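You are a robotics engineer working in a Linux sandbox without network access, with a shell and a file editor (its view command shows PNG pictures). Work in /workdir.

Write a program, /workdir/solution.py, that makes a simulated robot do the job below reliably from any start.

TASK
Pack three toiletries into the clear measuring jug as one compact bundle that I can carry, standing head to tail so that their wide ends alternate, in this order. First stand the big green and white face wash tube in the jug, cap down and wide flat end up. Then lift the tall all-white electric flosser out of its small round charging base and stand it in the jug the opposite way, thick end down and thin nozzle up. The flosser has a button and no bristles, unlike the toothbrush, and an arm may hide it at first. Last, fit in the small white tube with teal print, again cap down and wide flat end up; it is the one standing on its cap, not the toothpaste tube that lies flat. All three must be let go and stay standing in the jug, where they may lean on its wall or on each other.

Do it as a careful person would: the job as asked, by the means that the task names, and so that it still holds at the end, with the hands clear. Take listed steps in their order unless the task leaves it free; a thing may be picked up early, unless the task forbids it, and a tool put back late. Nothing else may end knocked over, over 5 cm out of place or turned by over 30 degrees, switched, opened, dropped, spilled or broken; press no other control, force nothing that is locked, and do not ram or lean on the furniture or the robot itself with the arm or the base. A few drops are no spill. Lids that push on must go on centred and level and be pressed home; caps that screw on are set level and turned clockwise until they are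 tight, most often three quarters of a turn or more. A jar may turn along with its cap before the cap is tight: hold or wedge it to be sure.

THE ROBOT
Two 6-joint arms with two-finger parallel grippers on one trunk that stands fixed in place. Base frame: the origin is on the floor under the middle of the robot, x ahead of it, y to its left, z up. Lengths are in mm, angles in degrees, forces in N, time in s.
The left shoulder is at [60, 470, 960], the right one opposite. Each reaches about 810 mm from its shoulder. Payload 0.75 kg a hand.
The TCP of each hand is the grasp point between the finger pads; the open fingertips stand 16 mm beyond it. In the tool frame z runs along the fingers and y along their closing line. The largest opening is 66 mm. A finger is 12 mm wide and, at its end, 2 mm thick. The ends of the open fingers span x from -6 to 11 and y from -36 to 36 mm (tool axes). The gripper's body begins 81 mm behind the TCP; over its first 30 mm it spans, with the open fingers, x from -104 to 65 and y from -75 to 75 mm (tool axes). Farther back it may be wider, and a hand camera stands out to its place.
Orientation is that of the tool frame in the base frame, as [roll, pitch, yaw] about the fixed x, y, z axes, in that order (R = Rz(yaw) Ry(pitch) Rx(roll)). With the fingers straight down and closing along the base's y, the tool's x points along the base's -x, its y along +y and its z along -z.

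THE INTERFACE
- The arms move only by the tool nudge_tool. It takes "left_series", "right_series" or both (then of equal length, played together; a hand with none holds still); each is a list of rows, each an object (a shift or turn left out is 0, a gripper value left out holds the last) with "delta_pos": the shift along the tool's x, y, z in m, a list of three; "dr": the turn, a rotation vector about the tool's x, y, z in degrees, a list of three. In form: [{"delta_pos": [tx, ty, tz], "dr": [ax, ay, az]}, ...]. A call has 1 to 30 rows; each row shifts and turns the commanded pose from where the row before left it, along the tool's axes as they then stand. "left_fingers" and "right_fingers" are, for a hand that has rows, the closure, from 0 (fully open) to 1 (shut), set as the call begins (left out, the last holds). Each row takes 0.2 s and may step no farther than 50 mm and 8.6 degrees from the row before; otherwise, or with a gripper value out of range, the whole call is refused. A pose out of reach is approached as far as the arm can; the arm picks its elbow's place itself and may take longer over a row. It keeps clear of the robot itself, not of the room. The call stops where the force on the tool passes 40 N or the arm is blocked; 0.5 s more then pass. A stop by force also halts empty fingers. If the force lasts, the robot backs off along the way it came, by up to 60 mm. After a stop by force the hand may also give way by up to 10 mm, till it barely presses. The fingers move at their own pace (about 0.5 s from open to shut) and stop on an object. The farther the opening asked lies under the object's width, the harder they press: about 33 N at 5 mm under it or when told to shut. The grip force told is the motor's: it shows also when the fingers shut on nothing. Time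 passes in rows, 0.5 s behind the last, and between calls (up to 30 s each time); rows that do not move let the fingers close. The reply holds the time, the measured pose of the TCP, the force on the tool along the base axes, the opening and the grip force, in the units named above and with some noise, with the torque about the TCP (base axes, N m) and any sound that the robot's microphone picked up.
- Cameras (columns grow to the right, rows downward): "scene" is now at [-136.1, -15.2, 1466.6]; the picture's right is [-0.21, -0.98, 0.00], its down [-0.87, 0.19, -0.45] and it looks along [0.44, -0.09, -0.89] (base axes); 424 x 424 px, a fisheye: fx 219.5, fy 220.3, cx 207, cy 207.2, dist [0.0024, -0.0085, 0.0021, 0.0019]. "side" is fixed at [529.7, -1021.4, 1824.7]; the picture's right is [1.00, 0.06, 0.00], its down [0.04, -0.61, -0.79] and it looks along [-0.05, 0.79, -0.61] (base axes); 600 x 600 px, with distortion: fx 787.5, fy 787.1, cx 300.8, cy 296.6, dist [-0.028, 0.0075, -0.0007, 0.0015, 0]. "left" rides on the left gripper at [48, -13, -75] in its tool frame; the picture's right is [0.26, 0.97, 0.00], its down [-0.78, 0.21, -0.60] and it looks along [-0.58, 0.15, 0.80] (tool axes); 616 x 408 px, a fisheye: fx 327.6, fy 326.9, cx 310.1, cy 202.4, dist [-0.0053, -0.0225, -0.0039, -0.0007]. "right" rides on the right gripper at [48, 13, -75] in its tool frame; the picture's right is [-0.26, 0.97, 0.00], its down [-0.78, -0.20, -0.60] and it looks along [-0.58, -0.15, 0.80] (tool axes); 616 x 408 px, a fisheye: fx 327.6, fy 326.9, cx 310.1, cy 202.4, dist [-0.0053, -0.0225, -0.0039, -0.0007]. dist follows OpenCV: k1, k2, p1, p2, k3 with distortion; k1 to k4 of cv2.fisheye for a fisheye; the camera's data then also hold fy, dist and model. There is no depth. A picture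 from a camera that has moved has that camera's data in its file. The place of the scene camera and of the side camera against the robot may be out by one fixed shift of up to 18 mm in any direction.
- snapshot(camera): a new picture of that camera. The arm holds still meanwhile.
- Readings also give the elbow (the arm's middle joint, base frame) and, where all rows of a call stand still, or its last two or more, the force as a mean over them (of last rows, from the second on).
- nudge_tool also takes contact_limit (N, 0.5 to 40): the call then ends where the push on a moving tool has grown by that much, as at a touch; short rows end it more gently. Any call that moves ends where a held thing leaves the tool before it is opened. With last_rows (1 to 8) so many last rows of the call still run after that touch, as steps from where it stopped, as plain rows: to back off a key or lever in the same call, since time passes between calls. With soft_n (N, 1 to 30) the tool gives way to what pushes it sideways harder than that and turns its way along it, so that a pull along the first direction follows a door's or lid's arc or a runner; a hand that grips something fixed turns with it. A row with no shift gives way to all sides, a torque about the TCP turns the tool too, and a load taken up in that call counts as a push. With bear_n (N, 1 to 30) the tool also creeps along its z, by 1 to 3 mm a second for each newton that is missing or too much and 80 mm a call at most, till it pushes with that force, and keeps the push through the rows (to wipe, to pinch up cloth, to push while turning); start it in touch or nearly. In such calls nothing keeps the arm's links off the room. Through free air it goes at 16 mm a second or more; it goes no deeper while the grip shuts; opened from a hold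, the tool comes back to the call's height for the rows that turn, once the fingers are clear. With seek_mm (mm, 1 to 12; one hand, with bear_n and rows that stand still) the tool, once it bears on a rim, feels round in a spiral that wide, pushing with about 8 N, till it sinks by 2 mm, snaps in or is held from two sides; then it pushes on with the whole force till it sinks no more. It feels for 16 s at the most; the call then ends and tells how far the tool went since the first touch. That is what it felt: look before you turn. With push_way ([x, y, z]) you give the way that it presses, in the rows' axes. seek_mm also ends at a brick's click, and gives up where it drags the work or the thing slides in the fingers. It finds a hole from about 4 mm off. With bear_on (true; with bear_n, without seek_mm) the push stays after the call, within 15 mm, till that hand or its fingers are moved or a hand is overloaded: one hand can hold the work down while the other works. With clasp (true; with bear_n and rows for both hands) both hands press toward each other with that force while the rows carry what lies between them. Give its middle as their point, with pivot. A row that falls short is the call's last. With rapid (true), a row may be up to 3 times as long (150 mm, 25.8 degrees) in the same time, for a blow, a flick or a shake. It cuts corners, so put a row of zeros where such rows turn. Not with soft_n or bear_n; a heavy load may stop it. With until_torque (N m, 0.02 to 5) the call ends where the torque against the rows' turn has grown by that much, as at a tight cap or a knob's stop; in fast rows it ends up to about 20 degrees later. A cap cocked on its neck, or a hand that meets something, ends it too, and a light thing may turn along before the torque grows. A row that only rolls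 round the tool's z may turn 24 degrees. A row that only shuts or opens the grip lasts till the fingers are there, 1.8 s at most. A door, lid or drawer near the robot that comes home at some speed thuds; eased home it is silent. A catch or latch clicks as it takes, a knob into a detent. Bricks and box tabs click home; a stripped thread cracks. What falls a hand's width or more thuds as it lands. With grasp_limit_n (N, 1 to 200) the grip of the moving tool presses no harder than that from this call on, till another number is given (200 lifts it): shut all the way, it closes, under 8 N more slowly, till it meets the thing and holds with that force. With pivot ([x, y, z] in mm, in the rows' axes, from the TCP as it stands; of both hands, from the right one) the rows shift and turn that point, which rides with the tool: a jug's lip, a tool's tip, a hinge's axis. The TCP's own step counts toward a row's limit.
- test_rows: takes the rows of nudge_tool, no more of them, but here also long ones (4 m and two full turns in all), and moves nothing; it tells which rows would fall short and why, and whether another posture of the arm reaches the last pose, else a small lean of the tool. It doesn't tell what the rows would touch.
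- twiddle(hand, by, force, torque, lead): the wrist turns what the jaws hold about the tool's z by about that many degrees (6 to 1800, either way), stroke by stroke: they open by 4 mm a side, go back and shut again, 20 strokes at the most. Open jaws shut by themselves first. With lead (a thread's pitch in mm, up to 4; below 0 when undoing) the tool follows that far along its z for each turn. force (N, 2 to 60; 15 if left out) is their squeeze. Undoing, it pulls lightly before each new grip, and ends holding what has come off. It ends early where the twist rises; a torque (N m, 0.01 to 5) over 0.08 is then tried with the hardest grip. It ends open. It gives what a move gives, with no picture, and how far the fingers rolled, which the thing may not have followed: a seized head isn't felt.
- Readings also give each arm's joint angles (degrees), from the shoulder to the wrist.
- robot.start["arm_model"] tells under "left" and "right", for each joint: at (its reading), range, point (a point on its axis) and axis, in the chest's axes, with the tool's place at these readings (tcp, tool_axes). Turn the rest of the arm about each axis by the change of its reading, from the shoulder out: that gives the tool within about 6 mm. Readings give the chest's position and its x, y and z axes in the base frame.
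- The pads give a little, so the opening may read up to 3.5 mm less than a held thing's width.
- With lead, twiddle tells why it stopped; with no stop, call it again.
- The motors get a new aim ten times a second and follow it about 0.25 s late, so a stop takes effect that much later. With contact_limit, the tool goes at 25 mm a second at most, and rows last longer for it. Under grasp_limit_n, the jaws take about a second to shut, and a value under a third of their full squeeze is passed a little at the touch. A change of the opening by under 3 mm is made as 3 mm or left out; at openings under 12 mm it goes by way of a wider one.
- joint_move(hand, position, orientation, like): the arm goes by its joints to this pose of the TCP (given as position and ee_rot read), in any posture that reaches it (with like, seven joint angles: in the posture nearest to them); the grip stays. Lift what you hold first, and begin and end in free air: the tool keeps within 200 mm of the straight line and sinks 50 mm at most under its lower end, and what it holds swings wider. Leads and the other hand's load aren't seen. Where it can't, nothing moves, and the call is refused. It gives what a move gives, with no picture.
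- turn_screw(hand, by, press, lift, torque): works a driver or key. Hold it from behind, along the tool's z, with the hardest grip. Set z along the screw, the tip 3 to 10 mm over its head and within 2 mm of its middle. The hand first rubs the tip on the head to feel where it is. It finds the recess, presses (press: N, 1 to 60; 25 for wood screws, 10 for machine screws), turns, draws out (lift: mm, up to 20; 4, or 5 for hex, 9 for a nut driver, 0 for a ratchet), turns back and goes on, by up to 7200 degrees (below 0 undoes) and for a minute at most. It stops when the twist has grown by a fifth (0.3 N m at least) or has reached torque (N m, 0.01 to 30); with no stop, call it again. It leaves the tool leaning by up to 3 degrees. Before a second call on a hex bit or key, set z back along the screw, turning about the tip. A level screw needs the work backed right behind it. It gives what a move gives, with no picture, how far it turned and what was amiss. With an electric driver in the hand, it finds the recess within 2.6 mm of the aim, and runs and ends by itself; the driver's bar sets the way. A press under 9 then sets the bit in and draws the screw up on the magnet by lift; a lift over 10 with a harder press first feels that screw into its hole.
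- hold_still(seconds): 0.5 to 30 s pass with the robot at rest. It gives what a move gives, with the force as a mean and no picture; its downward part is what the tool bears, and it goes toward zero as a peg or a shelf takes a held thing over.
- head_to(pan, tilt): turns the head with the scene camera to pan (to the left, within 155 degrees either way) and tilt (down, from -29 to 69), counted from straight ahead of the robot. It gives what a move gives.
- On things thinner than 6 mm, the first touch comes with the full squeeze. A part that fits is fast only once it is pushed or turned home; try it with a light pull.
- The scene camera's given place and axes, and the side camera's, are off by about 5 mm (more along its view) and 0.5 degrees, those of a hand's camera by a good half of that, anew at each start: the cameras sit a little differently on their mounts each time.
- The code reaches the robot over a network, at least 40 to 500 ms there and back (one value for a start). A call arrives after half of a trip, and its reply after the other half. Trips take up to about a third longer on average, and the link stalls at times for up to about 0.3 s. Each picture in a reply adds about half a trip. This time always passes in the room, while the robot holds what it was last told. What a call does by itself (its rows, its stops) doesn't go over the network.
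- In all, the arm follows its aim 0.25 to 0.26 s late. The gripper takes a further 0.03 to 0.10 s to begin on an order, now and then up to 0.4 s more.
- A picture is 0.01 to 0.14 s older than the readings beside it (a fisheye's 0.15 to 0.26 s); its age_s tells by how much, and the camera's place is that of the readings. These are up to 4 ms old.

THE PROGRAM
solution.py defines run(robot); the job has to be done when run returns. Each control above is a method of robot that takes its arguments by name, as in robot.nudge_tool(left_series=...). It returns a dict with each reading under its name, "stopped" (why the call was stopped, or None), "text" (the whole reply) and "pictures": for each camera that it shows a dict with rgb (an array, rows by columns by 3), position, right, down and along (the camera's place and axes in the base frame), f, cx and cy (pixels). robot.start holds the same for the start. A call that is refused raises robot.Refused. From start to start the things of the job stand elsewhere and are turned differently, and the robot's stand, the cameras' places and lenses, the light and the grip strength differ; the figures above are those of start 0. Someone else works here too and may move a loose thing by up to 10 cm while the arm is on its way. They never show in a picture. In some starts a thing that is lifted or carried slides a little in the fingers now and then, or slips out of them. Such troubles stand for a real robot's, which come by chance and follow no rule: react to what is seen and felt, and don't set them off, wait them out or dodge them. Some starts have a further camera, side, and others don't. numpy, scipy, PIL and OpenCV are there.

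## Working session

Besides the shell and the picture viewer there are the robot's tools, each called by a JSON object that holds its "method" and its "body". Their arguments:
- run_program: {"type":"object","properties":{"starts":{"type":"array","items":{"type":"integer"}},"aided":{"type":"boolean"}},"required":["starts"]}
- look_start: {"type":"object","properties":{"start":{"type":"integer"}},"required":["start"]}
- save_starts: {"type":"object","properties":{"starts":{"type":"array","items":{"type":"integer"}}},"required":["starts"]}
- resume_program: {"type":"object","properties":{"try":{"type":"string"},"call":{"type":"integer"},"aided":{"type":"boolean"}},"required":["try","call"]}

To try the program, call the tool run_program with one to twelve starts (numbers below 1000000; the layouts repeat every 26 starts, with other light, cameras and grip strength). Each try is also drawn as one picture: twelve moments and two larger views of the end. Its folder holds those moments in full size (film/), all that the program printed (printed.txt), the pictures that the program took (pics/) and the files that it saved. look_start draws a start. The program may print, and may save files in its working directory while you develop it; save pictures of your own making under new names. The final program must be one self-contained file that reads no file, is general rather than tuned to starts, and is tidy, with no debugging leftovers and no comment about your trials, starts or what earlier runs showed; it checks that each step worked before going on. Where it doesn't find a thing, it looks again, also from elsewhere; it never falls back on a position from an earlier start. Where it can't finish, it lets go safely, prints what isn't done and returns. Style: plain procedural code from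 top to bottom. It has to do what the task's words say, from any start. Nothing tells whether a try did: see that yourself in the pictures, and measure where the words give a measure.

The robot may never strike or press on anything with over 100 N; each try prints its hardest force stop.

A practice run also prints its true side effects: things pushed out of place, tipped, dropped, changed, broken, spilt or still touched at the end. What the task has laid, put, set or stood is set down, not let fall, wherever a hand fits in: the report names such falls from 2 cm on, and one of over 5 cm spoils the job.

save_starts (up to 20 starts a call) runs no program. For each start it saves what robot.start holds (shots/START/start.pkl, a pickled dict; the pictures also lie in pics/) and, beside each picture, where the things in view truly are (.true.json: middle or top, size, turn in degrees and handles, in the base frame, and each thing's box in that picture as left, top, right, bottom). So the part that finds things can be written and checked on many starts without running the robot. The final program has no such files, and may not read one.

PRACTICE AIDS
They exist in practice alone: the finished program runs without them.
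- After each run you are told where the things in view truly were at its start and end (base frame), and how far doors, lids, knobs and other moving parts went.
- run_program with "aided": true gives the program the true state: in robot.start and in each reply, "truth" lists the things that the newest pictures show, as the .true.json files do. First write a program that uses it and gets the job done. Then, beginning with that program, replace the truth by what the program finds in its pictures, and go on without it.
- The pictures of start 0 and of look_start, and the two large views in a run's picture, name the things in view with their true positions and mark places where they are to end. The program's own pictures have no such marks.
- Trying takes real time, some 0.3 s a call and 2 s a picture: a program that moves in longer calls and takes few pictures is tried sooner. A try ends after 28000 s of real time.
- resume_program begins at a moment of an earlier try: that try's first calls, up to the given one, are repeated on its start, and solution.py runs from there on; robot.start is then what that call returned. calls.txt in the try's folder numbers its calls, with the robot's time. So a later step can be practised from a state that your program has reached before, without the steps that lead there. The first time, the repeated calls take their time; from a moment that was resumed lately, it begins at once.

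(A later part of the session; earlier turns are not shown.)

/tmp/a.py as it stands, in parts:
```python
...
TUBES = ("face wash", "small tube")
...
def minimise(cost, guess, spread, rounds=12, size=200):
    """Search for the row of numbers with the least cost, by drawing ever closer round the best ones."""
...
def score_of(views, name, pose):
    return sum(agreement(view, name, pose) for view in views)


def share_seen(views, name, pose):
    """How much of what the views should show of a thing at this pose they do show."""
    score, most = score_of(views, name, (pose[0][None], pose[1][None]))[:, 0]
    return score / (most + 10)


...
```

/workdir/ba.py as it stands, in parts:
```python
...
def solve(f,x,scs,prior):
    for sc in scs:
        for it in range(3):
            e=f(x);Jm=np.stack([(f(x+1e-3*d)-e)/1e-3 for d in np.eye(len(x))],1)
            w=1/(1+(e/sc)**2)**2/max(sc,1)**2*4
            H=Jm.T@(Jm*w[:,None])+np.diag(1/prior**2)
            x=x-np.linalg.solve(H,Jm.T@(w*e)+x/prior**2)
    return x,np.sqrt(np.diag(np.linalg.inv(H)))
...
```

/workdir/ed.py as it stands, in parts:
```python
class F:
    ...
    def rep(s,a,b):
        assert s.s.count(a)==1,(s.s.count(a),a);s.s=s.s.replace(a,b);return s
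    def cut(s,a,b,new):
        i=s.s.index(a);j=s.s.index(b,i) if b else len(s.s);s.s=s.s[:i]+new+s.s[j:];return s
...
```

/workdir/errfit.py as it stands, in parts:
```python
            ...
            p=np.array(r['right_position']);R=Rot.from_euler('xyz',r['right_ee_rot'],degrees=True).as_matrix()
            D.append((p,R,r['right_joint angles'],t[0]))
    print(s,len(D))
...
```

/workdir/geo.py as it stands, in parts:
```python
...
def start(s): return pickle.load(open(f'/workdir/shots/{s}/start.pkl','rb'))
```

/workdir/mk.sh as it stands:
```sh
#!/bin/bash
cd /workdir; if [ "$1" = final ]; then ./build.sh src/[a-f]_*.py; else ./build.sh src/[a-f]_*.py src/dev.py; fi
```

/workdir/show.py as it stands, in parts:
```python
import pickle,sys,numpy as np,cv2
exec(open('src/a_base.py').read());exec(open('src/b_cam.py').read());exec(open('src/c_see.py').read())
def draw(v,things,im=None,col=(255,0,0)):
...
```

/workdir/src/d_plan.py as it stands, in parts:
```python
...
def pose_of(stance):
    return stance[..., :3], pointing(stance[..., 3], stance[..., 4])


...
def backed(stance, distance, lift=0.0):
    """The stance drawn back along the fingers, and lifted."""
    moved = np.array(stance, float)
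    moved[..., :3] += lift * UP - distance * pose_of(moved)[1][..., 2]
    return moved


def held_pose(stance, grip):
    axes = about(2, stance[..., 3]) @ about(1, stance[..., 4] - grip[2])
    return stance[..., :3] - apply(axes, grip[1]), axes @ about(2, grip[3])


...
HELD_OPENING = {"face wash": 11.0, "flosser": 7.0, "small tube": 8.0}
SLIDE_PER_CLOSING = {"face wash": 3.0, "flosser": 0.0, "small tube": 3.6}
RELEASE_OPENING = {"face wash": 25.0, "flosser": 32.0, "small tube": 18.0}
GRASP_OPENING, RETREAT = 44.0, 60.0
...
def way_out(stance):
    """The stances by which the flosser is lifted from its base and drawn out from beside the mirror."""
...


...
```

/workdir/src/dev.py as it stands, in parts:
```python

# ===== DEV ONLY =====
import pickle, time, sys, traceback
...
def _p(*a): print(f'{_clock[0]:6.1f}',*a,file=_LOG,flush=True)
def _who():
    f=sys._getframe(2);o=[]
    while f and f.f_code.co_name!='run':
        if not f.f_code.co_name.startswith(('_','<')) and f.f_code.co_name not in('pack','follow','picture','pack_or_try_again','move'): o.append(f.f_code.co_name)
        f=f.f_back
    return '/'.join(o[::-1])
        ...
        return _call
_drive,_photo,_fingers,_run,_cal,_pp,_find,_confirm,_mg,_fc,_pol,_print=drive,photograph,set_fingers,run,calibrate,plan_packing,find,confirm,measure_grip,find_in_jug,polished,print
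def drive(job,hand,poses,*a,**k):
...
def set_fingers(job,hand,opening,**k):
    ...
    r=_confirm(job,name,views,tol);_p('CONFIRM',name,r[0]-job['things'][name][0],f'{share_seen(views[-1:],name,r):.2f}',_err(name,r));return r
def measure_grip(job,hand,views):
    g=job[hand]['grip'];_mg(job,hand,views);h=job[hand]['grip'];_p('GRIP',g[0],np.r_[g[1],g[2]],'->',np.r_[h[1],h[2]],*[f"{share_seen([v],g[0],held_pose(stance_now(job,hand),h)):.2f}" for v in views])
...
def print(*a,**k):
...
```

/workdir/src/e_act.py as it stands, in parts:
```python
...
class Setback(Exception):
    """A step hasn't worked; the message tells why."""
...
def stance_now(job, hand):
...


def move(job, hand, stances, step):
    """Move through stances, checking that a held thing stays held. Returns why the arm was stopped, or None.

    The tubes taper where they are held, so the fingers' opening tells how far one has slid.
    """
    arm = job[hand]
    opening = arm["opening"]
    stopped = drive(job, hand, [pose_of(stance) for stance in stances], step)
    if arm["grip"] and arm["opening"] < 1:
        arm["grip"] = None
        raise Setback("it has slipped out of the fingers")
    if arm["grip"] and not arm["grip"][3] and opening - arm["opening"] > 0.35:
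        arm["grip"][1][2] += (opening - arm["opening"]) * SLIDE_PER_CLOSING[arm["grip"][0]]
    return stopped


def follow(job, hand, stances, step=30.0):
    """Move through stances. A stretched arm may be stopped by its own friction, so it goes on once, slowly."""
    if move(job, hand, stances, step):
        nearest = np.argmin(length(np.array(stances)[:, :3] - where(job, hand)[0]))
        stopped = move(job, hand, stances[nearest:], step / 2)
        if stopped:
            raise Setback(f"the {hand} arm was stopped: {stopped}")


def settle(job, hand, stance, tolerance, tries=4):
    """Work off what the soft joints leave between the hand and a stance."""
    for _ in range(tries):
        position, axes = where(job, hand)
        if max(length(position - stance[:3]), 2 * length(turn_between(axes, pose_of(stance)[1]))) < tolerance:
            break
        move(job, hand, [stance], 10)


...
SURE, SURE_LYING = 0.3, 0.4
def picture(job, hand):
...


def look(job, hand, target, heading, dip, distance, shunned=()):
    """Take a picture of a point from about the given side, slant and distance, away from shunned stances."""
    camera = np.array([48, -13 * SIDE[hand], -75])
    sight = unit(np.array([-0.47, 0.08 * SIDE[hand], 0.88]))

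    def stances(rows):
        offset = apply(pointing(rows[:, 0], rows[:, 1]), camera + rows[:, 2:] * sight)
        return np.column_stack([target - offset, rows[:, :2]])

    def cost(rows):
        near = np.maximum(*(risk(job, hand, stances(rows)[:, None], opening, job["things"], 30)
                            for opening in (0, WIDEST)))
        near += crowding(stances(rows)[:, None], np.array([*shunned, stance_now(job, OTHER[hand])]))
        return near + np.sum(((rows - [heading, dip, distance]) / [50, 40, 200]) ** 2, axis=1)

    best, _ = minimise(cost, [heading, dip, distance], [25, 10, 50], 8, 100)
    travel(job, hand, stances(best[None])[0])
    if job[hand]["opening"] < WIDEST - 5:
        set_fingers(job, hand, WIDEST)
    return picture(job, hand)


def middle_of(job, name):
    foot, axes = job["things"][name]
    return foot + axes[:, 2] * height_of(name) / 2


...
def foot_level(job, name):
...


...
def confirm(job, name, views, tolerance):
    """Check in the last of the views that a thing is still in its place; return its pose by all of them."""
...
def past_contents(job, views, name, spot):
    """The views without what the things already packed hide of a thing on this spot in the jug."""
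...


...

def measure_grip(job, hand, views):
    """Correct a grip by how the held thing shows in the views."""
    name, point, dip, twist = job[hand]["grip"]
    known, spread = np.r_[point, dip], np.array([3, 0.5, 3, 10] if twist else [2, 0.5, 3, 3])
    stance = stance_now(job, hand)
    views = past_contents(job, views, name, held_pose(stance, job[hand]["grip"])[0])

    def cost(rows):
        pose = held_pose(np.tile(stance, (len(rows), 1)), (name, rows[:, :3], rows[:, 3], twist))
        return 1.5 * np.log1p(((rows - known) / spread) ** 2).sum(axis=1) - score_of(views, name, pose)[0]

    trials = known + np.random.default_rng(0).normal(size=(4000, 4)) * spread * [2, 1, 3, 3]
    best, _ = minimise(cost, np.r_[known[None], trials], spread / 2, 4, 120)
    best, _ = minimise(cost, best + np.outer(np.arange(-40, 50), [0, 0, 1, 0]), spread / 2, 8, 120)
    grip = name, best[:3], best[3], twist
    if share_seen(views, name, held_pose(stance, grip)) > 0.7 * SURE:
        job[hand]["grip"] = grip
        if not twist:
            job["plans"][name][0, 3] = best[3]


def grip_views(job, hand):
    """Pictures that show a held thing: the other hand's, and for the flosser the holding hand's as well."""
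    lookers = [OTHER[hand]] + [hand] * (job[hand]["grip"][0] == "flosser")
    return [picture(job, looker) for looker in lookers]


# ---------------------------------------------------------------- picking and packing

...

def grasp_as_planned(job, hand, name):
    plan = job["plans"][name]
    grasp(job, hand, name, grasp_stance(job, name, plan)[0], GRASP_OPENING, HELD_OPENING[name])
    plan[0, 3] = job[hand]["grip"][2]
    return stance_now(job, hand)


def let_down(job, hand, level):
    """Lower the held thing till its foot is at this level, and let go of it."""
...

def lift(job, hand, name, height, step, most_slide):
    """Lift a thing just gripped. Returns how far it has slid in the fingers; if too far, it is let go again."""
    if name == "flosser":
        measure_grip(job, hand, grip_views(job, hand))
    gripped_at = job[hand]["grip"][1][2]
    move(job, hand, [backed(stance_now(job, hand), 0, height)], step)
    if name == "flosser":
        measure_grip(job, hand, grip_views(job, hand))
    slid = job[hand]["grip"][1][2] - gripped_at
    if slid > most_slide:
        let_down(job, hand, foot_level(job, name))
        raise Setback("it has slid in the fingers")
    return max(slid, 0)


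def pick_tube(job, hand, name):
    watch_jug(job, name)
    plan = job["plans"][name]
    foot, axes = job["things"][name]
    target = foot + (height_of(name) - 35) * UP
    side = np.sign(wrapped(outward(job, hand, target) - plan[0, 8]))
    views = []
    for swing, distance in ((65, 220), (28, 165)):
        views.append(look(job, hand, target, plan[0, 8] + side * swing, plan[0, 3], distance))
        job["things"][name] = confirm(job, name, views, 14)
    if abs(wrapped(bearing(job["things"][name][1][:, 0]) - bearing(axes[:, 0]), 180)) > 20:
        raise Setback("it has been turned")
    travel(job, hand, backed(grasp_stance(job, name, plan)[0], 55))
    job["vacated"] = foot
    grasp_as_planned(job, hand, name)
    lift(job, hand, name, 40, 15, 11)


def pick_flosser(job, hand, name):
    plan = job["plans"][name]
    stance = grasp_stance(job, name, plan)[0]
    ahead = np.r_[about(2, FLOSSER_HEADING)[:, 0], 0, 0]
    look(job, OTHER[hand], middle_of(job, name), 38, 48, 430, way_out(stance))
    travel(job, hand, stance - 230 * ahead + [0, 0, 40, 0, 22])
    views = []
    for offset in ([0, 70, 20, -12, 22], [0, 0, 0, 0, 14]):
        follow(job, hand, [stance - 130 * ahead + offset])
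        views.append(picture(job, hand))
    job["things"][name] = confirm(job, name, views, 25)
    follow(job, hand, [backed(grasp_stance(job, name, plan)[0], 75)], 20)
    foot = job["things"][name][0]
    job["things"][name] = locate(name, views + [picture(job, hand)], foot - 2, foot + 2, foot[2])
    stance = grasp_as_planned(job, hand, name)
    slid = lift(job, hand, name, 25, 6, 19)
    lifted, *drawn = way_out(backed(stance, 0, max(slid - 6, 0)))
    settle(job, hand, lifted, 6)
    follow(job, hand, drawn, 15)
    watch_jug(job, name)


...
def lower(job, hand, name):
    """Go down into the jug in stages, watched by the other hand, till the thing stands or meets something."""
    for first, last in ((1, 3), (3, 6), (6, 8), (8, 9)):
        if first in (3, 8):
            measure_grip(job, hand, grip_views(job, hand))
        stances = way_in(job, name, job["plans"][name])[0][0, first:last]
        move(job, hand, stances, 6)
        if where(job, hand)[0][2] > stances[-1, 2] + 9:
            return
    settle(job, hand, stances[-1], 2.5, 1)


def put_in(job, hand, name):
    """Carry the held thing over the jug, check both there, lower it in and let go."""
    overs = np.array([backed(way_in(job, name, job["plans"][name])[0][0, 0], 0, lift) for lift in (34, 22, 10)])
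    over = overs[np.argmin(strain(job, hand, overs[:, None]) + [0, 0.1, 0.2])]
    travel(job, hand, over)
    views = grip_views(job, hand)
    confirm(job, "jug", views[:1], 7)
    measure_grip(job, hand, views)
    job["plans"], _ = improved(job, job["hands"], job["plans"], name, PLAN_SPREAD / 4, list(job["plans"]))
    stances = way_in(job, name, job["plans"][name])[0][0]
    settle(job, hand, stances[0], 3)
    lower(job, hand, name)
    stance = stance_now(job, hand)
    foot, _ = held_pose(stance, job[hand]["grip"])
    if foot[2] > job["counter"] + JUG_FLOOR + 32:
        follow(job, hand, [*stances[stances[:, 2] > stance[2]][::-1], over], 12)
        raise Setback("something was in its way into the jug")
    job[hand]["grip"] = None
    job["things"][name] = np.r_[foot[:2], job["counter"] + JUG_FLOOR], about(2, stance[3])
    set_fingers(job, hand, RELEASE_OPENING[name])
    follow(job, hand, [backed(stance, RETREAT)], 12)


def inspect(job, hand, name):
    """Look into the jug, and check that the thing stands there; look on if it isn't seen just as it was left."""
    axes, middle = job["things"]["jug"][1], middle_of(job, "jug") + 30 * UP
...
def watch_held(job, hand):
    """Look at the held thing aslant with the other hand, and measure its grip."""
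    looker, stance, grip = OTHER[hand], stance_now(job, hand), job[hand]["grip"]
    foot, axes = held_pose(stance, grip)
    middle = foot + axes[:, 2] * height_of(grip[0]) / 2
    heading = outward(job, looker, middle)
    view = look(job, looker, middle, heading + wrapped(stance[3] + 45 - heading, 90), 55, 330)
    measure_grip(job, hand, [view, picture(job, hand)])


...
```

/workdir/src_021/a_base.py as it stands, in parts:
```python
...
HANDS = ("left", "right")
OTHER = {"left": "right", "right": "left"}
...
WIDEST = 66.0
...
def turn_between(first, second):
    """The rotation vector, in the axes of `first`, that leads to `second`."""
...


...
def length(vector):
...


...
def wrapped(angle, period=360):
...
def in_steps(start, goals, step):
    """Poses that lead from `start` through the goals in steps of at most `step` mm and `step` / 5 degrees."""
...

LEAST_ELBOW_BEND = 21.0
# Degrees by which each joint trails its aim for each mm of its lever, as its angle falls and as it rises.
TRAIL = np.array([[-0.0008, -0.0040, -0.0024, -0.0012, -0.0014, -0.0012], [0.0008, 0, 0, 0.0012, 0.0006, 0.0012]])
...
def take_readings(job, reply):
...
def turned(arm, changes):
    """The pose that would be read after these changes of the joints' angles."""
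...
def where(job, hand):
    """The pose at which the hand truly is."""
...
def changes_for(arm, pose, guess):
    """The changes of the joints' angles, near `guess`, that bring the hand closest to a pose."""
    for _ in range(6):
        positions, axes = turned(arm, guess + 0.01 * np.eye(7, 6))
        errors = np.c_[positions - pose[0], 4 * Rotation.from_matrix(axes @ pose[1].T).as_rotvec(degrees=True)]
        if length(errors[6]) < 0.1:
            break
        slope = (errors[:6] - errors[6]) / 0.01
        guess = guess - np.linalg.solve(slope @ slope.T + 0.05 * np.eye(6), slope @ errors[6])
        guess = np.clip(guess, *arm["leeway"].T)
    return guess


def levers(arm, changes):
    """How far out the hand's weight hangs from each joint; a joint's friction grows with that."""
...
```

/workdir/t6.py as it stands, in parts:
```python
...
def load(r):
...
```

View /workdir/v/show.png

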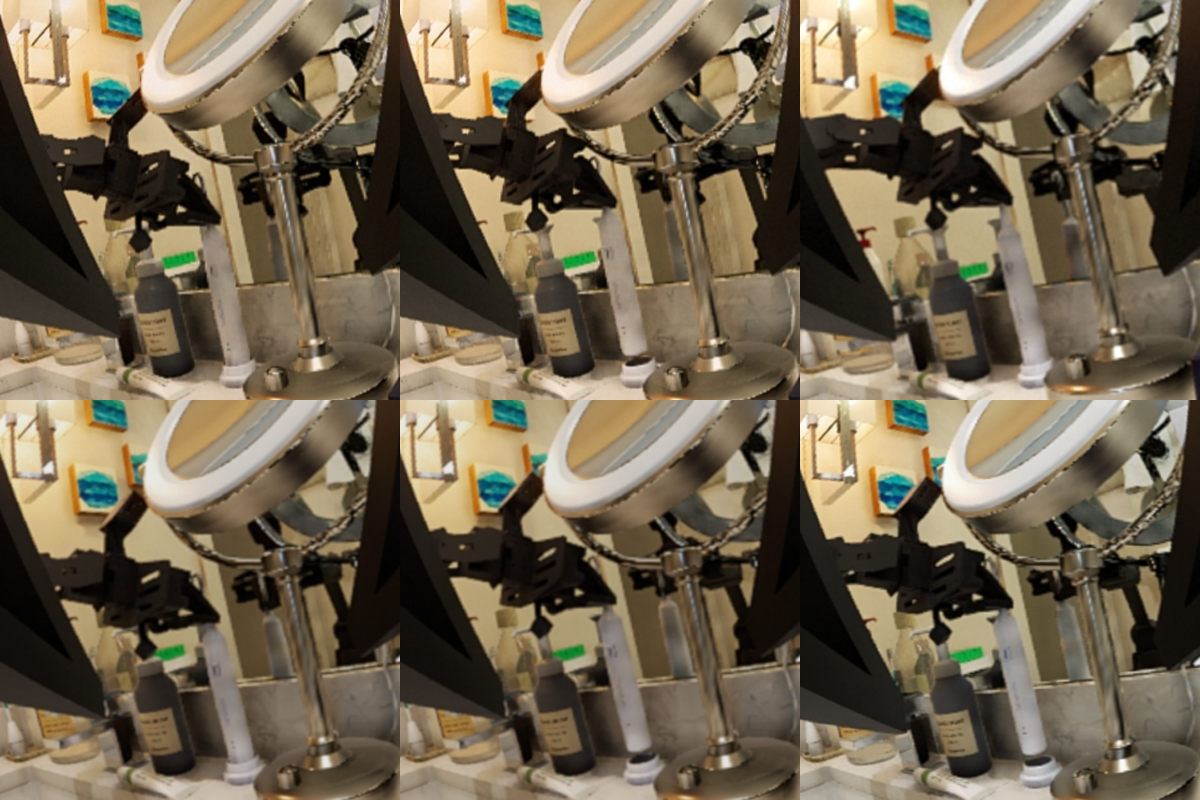

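```bash
cd /workdir && cat > /tmp/e4.py <<'EOF'
from ed import F
with F('src/a_base.py') as f:
    f.cut('''        guess = guess - np.linalg.solve(slope @ slope.T''','''    return guess


def levers''','''        free, step = np.ones(6, bool), np.zeros(6)
        for _ in range(2):
            rest = errors[6] + step[~free] @ slope[~free]
            step[free] = -np.linalg.solve(slope[free] @ slope[free].T + 0.05 * np.eye(free.sum()), slope[free] @ rest)
            allowed = np.clip(guess + step, *arm["leeway"].T) - guess
            free, step = np.isclose(allowed, step), allowed
        guess = guess + step
''')
    f.rep('''    """The changes of the joints' angles, near `guess`, that bring the hand closest to a pose."""''',
          '''    """The changes of the joints' angles, near `guess`, that bring the hand closest to a pose.

    Where a joint is at the end of its leeway, the others make up for it as well as they can.
    """''')
with F('src/d_plan.py') as f:
    f.rep('SLIDE_PER_CLOSING = {"face wash": 3.0, "flosser": 0.0, "small tube": 3.6}','SLIDE_PER_CLOSING = {"face wash": 3.0, "small tube": 3.6}')
with F('src/e_act.py') as f:
    f.rep('''    if arm["grip"] and not arm["grip"][3] and opening - arm["opening"] > 0.35:''','''    if arm["grip"] and arm["grip"][0] in TUBES and not arm["grip"][3] and opening - arm["opening"] > 0.35:''')
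    f.cut('''def follow(job''','''def settle(''','''def follow(job, hand, stances, step=30.0):
    """Move through stances. A stretched arm may be stopped by its own friction, so it then goes on slowly."""
    for pace in (step, step / 2, step / 2):
        stopped = move(job, hand, stances, pace)
        if not stopped:
            return
        if job["reply"][hand + "_joint angles"][3] > STRETCHED_ELBOW_BEND:
            break
        stances = stances[np.argmin(length(np.array(stances)[:, :3] - where(job, hand)[0])):]
    raise Setback(f"the {hand} arm was stopped: {stopped}")


''')
    f.cut('''def measure_grip(job''','''def grip_views''','''def seen_grip(job, hand, grip):
    """The grip that fits best to how the held thing shows to the other hand; the given one if it hardly shows."""
    name, point, dip, twist = grip
    known, spread = np.r_[point, dip], np.array([3, 0.5, 3, 10] if twist else [2, 0.5, 3, 3])
    stance = stance_now(job, hand)
    views = [picture(job, looker) for looker in HANDS if looker != hand or name == "flosser" or twist]
    views = past_contents(job, views, name, held_pose(stance, grip)[0])

    def cost(rows):
        pose = held_pose(np.tile(stance, (len(rows), 1)), (name, rows[:, :3], rows[:, 3], twist))
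        return 1.5 * np.log1p(((rows - known) / spread) ** 2).sum(axis=1) - score_of(views, name, pose)[0]

    trials = known + np.random.default_rng(0).normal(size=(4000, 4)) * spread * [2, 1, 3, 3]
    best, _ = minimise(cost, np.r_[known[None], trials], spread / 2, 4, 120)
    best, _ = minimise(cost, best + np.outer(np.arange(-40, 50), [0, 0, 1, 0]), spread / 2, 8, 120)
    seen = name, best[:3], best[3], twist
    return seen if share_seen(views, name, held_pose(stance, seen)) > 0.7 * SURE else grip


def measure_grip(job, hand):
    """Correct a grip, and the plan that rests on it, by what is seen."""
    name, _, dip, twist = job[hand]["grip"] = seen_grip(job, hand, job[hand]["grip"])
    if not twist:
        job["plans"][name][0, 3] = dip


''')
    f.cut('''def grip_views''','''# ---------------------------------------------------------------- picking and packing''','')
    f.cut('''def lift(job, hand''','''def pick_tube''','''def put_back(job, hand):
    """Let go, where it was picked, of a thing that has slid too far in the fingers."""
    let_down(job, hand, foot_level(job, job[hand]["grip"][0]))
    raise Setback("it has slid in the fingers")


''')
    f.rep('''    grasp_as_planned(job, hand, name)
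    lift(job, hand, name, 40, 15, 11)
''','''    stance = grasp_as_planned(job, hand, name)
    gripped_at = job[hand]["grip"][1][2]
    move(job, hand, [backed(stance, 0, 40)], 15)
    if job[hand]["grip"][1][2] > gripped_at + 11:
        put_back(job, hand)
''')
    f.rep('''    slid = lift(job, hand, name, 25, 6, 19)
''','''    seated = seen_grip(job, hand, job[hand]["grip"])
    move(job, hand, way_out(stance)[:1], 6)
    slid = seen_grip(job, hand, seated)[1][2] - seated[1][2]
    job[hand]["grip"][1][2] += slid
    if slid > where(job, hand)[0][2] - stance[2] - 4:
        put_back(job, hand)
''')
    f.rep('''        if first in (3, 8):
            measure_grip(job, hand, grip_views(job, hand))
''','''        if first == 3 or (first == 8 and name == "flosser"):
            measure_grip(job, hand)
''')
    f.rep('''    views = grip_views(job, hand)
    confirm(job, "jug", views[:1], 7)
    measure_grip(job, hand, views)
''','''    confirm(job, "jug", [picture(job, OTHER[hand])], 7)
    measure_grip(job, hand)
''')
    f.rep('''    follow(job, hand, [backed(stance, RETREAT)], 12)


def inspect''','''    follow(job, hand, [backed(stance, RETREAT)], 12)
    settle(job, hand, backed(stance, RETREAT), 20, 2)


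def inspect''')
    f.rep('''    view = look(job, looker, middle, heading + wrapped(stance[3] + 45 - heading, 90), 55, 330)
    measure_grip(job, hand, [view, picture(job, hand)])
''','''    aim_camera(job, looker, middle, heading + wrapped(stance[3] + 45 - heading, 90), 55, 330)
    measure_grip(job, hand)
''')
    f.rep('''def look(job, hand, target, heading, dip, distance, shunned=()):
    """Take a picture of a point from about the given side, slant and distance, away from shunned stances."""
''','''def aim_camera(job, hand, target, heading, dip, distance, shunned=()):
    """Bring a hand's camera to see a point from about the given side, slant and distance, off shunned stances."""
''')
    f.rep('''        set_fingers(job, hand, WIDEST)
    return picture(job, hand)
''','''        set_fingers(job, hand, WIDEST)


def look(job, hand, *how):
    aim_camera(job, hand, *how)
    return picture(job, hand)
''')
    f.rep('''    look(job, OTHER[hand], middle_of(job, name), 38, 48, 430, way_out(stance))''','''    aim_camera(job, OTHER[hand], middle_of(job, name), 38, 48, 430, way_out(stance))''')
with F('src/a_base.py') as f:
    f.rep("LEAST_ELBOW_BEND = 21.0\n","LEAST_ELBOW_BEND, STRETCHED_ELBOW_BEND = 21.0, 65.0\n")
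with F('src/dev.py') as f:
    f.rep("find,confirm,measure_grip,find_in_jug","find,confirm,seen_grip,find_in_jug")
    f.cut("def measure_grip(job,hand,views):","_peg=","""def seen_grip(job,hand,g):
    n=len(_V);h=_mg(job,hand,g);_p('GRIP',g[0],np.r_[g[1],g[2]],'->',np.r_[h[1],h[2]],*[f"{share_seen(past_contents(job,[v],g[0],held_pose(stance_now(job,hand),h)[0]),g[0],held_pose(stance_now(job,hand),h)):.2f}" for v,m in _V[n:]]);return h
""")
    f.rep("'pack_or_try_again','move')","'pack_or_try_again','move','aim_camera','seen_grip')")
EOF
PYTHONPATH=. python3 /tmp/e4.py && ./mk.sh && cat > /tmp/ik.py <<'EOF'
import pickle,types,sys
exec(open(sys.argv[1]).read().split('# ===== DEV ONLY')[0])
np.set_printoptions(precision=1,suppress=True)
st=pickle.load(open('shots/18/start.pkl','rb'));job={'robot':types.SimpleNamespace(start=st)}
for h in HANDS: job[h]={'offsets':np.zeros(12)}
take_readings(job,st);arm=job['right'];S=np.array([487,-70,1022,61,75.]);w=np.zeros(6)
for p in in_steps(arm['read'],[pose_of(S)],15): w=changes_for(arm,p,w)
for p in in_steps(pose_of(S),[pose_of(backed(S,90))],12):
    w=changes_for(arm,p,w);q=turned(arm,w);print(q[0]-p[0],turn_between(p[1],q[1]),w+np.delete(st['right_joint angles'],2))
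EOF
python3 /tmp/ik.py /tmp/a.py; echo; python3 /tmp/ik.py solution.py
```

```text
[-0. -0. -0.] [ 0. -0. -0.] [ 41.3  41.8  32.3   4.9  91.6 -19. ]
[-0. -0. -0.] [ 0. -0. -0.] [ 41.2  42.1  29.6   5.   94.1 -18.8]
[-0. -0. -0.] [ 0. -0. -0.] [ 41.1  42.9  26.    5.   96.9 -18.7]
[-0.1 -0.1 -0.7] [-0.   0.1  0. ] [ 41.   44.4  21.    5.1 100.6 -18.5]
[ -4.9  -4.3 -24.8] [-1.5  4.2  0.4] [ 40.9  45.5  21.    5.2 103.8 -18.3]
[-10.3  -8.9 -46.2] [-2.9  8.1  0.8] [ 40.8  46.4  21.    5.3 107.  -18. ]
[-16.5 -14.2 -66.4] [-4.4 12.2  1.2] [ 40.7  47.3  21.    5.5 110.5 -17.8]
[-23.7 -20.3 -86.1] [-6.  16.7  1.7] [ 40.6  48.3  21.    5.7 114.3 -17.5]

[-0. -0. -0.] [ 0. -0. -0.] [ 41.3  41.8  32.3   4.9  91.6 -19. ]
[-0. -0. -0.] [ 0. -0. -0.] [ 41.2  42.1  29.6   5.   94.1 -18.8]
[-0. -0. -0.] [ 0. -0. -0.] [ 41.1  42.9  26.    5.   96.9 -18.7]
[-0. -0. -0.] [ 0. -0. -0.] [ 41.   44.3  21.    5.1 100.5 -18.5]
[-1.2 -1.  -0.9] [ 0.1 -0.4 -0. ] [ 40.9  43.3  21.    5.2 101.2 -18.5]
[-2.4 -2.1 -2. ] [ 0.2 -0.8 -0. ] [ 40.8  42.2  21.    5.2 101.8 -18.5]
[-3.7 -3.2 -3.2] [ 0.4 -1.2 -0. ] [ 40.7  41.2  21.    5.3 102.4 -18.5]
[-5.1 -4.4 -4.5] [ 0.5 -1.6 -0. ] [ 40.5  40.1  21.    5.3 103.  -18.5]
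```

```bash
cd /workdir; rm -rf src_021; cp -r src src_024
```

```text
(no output)
```

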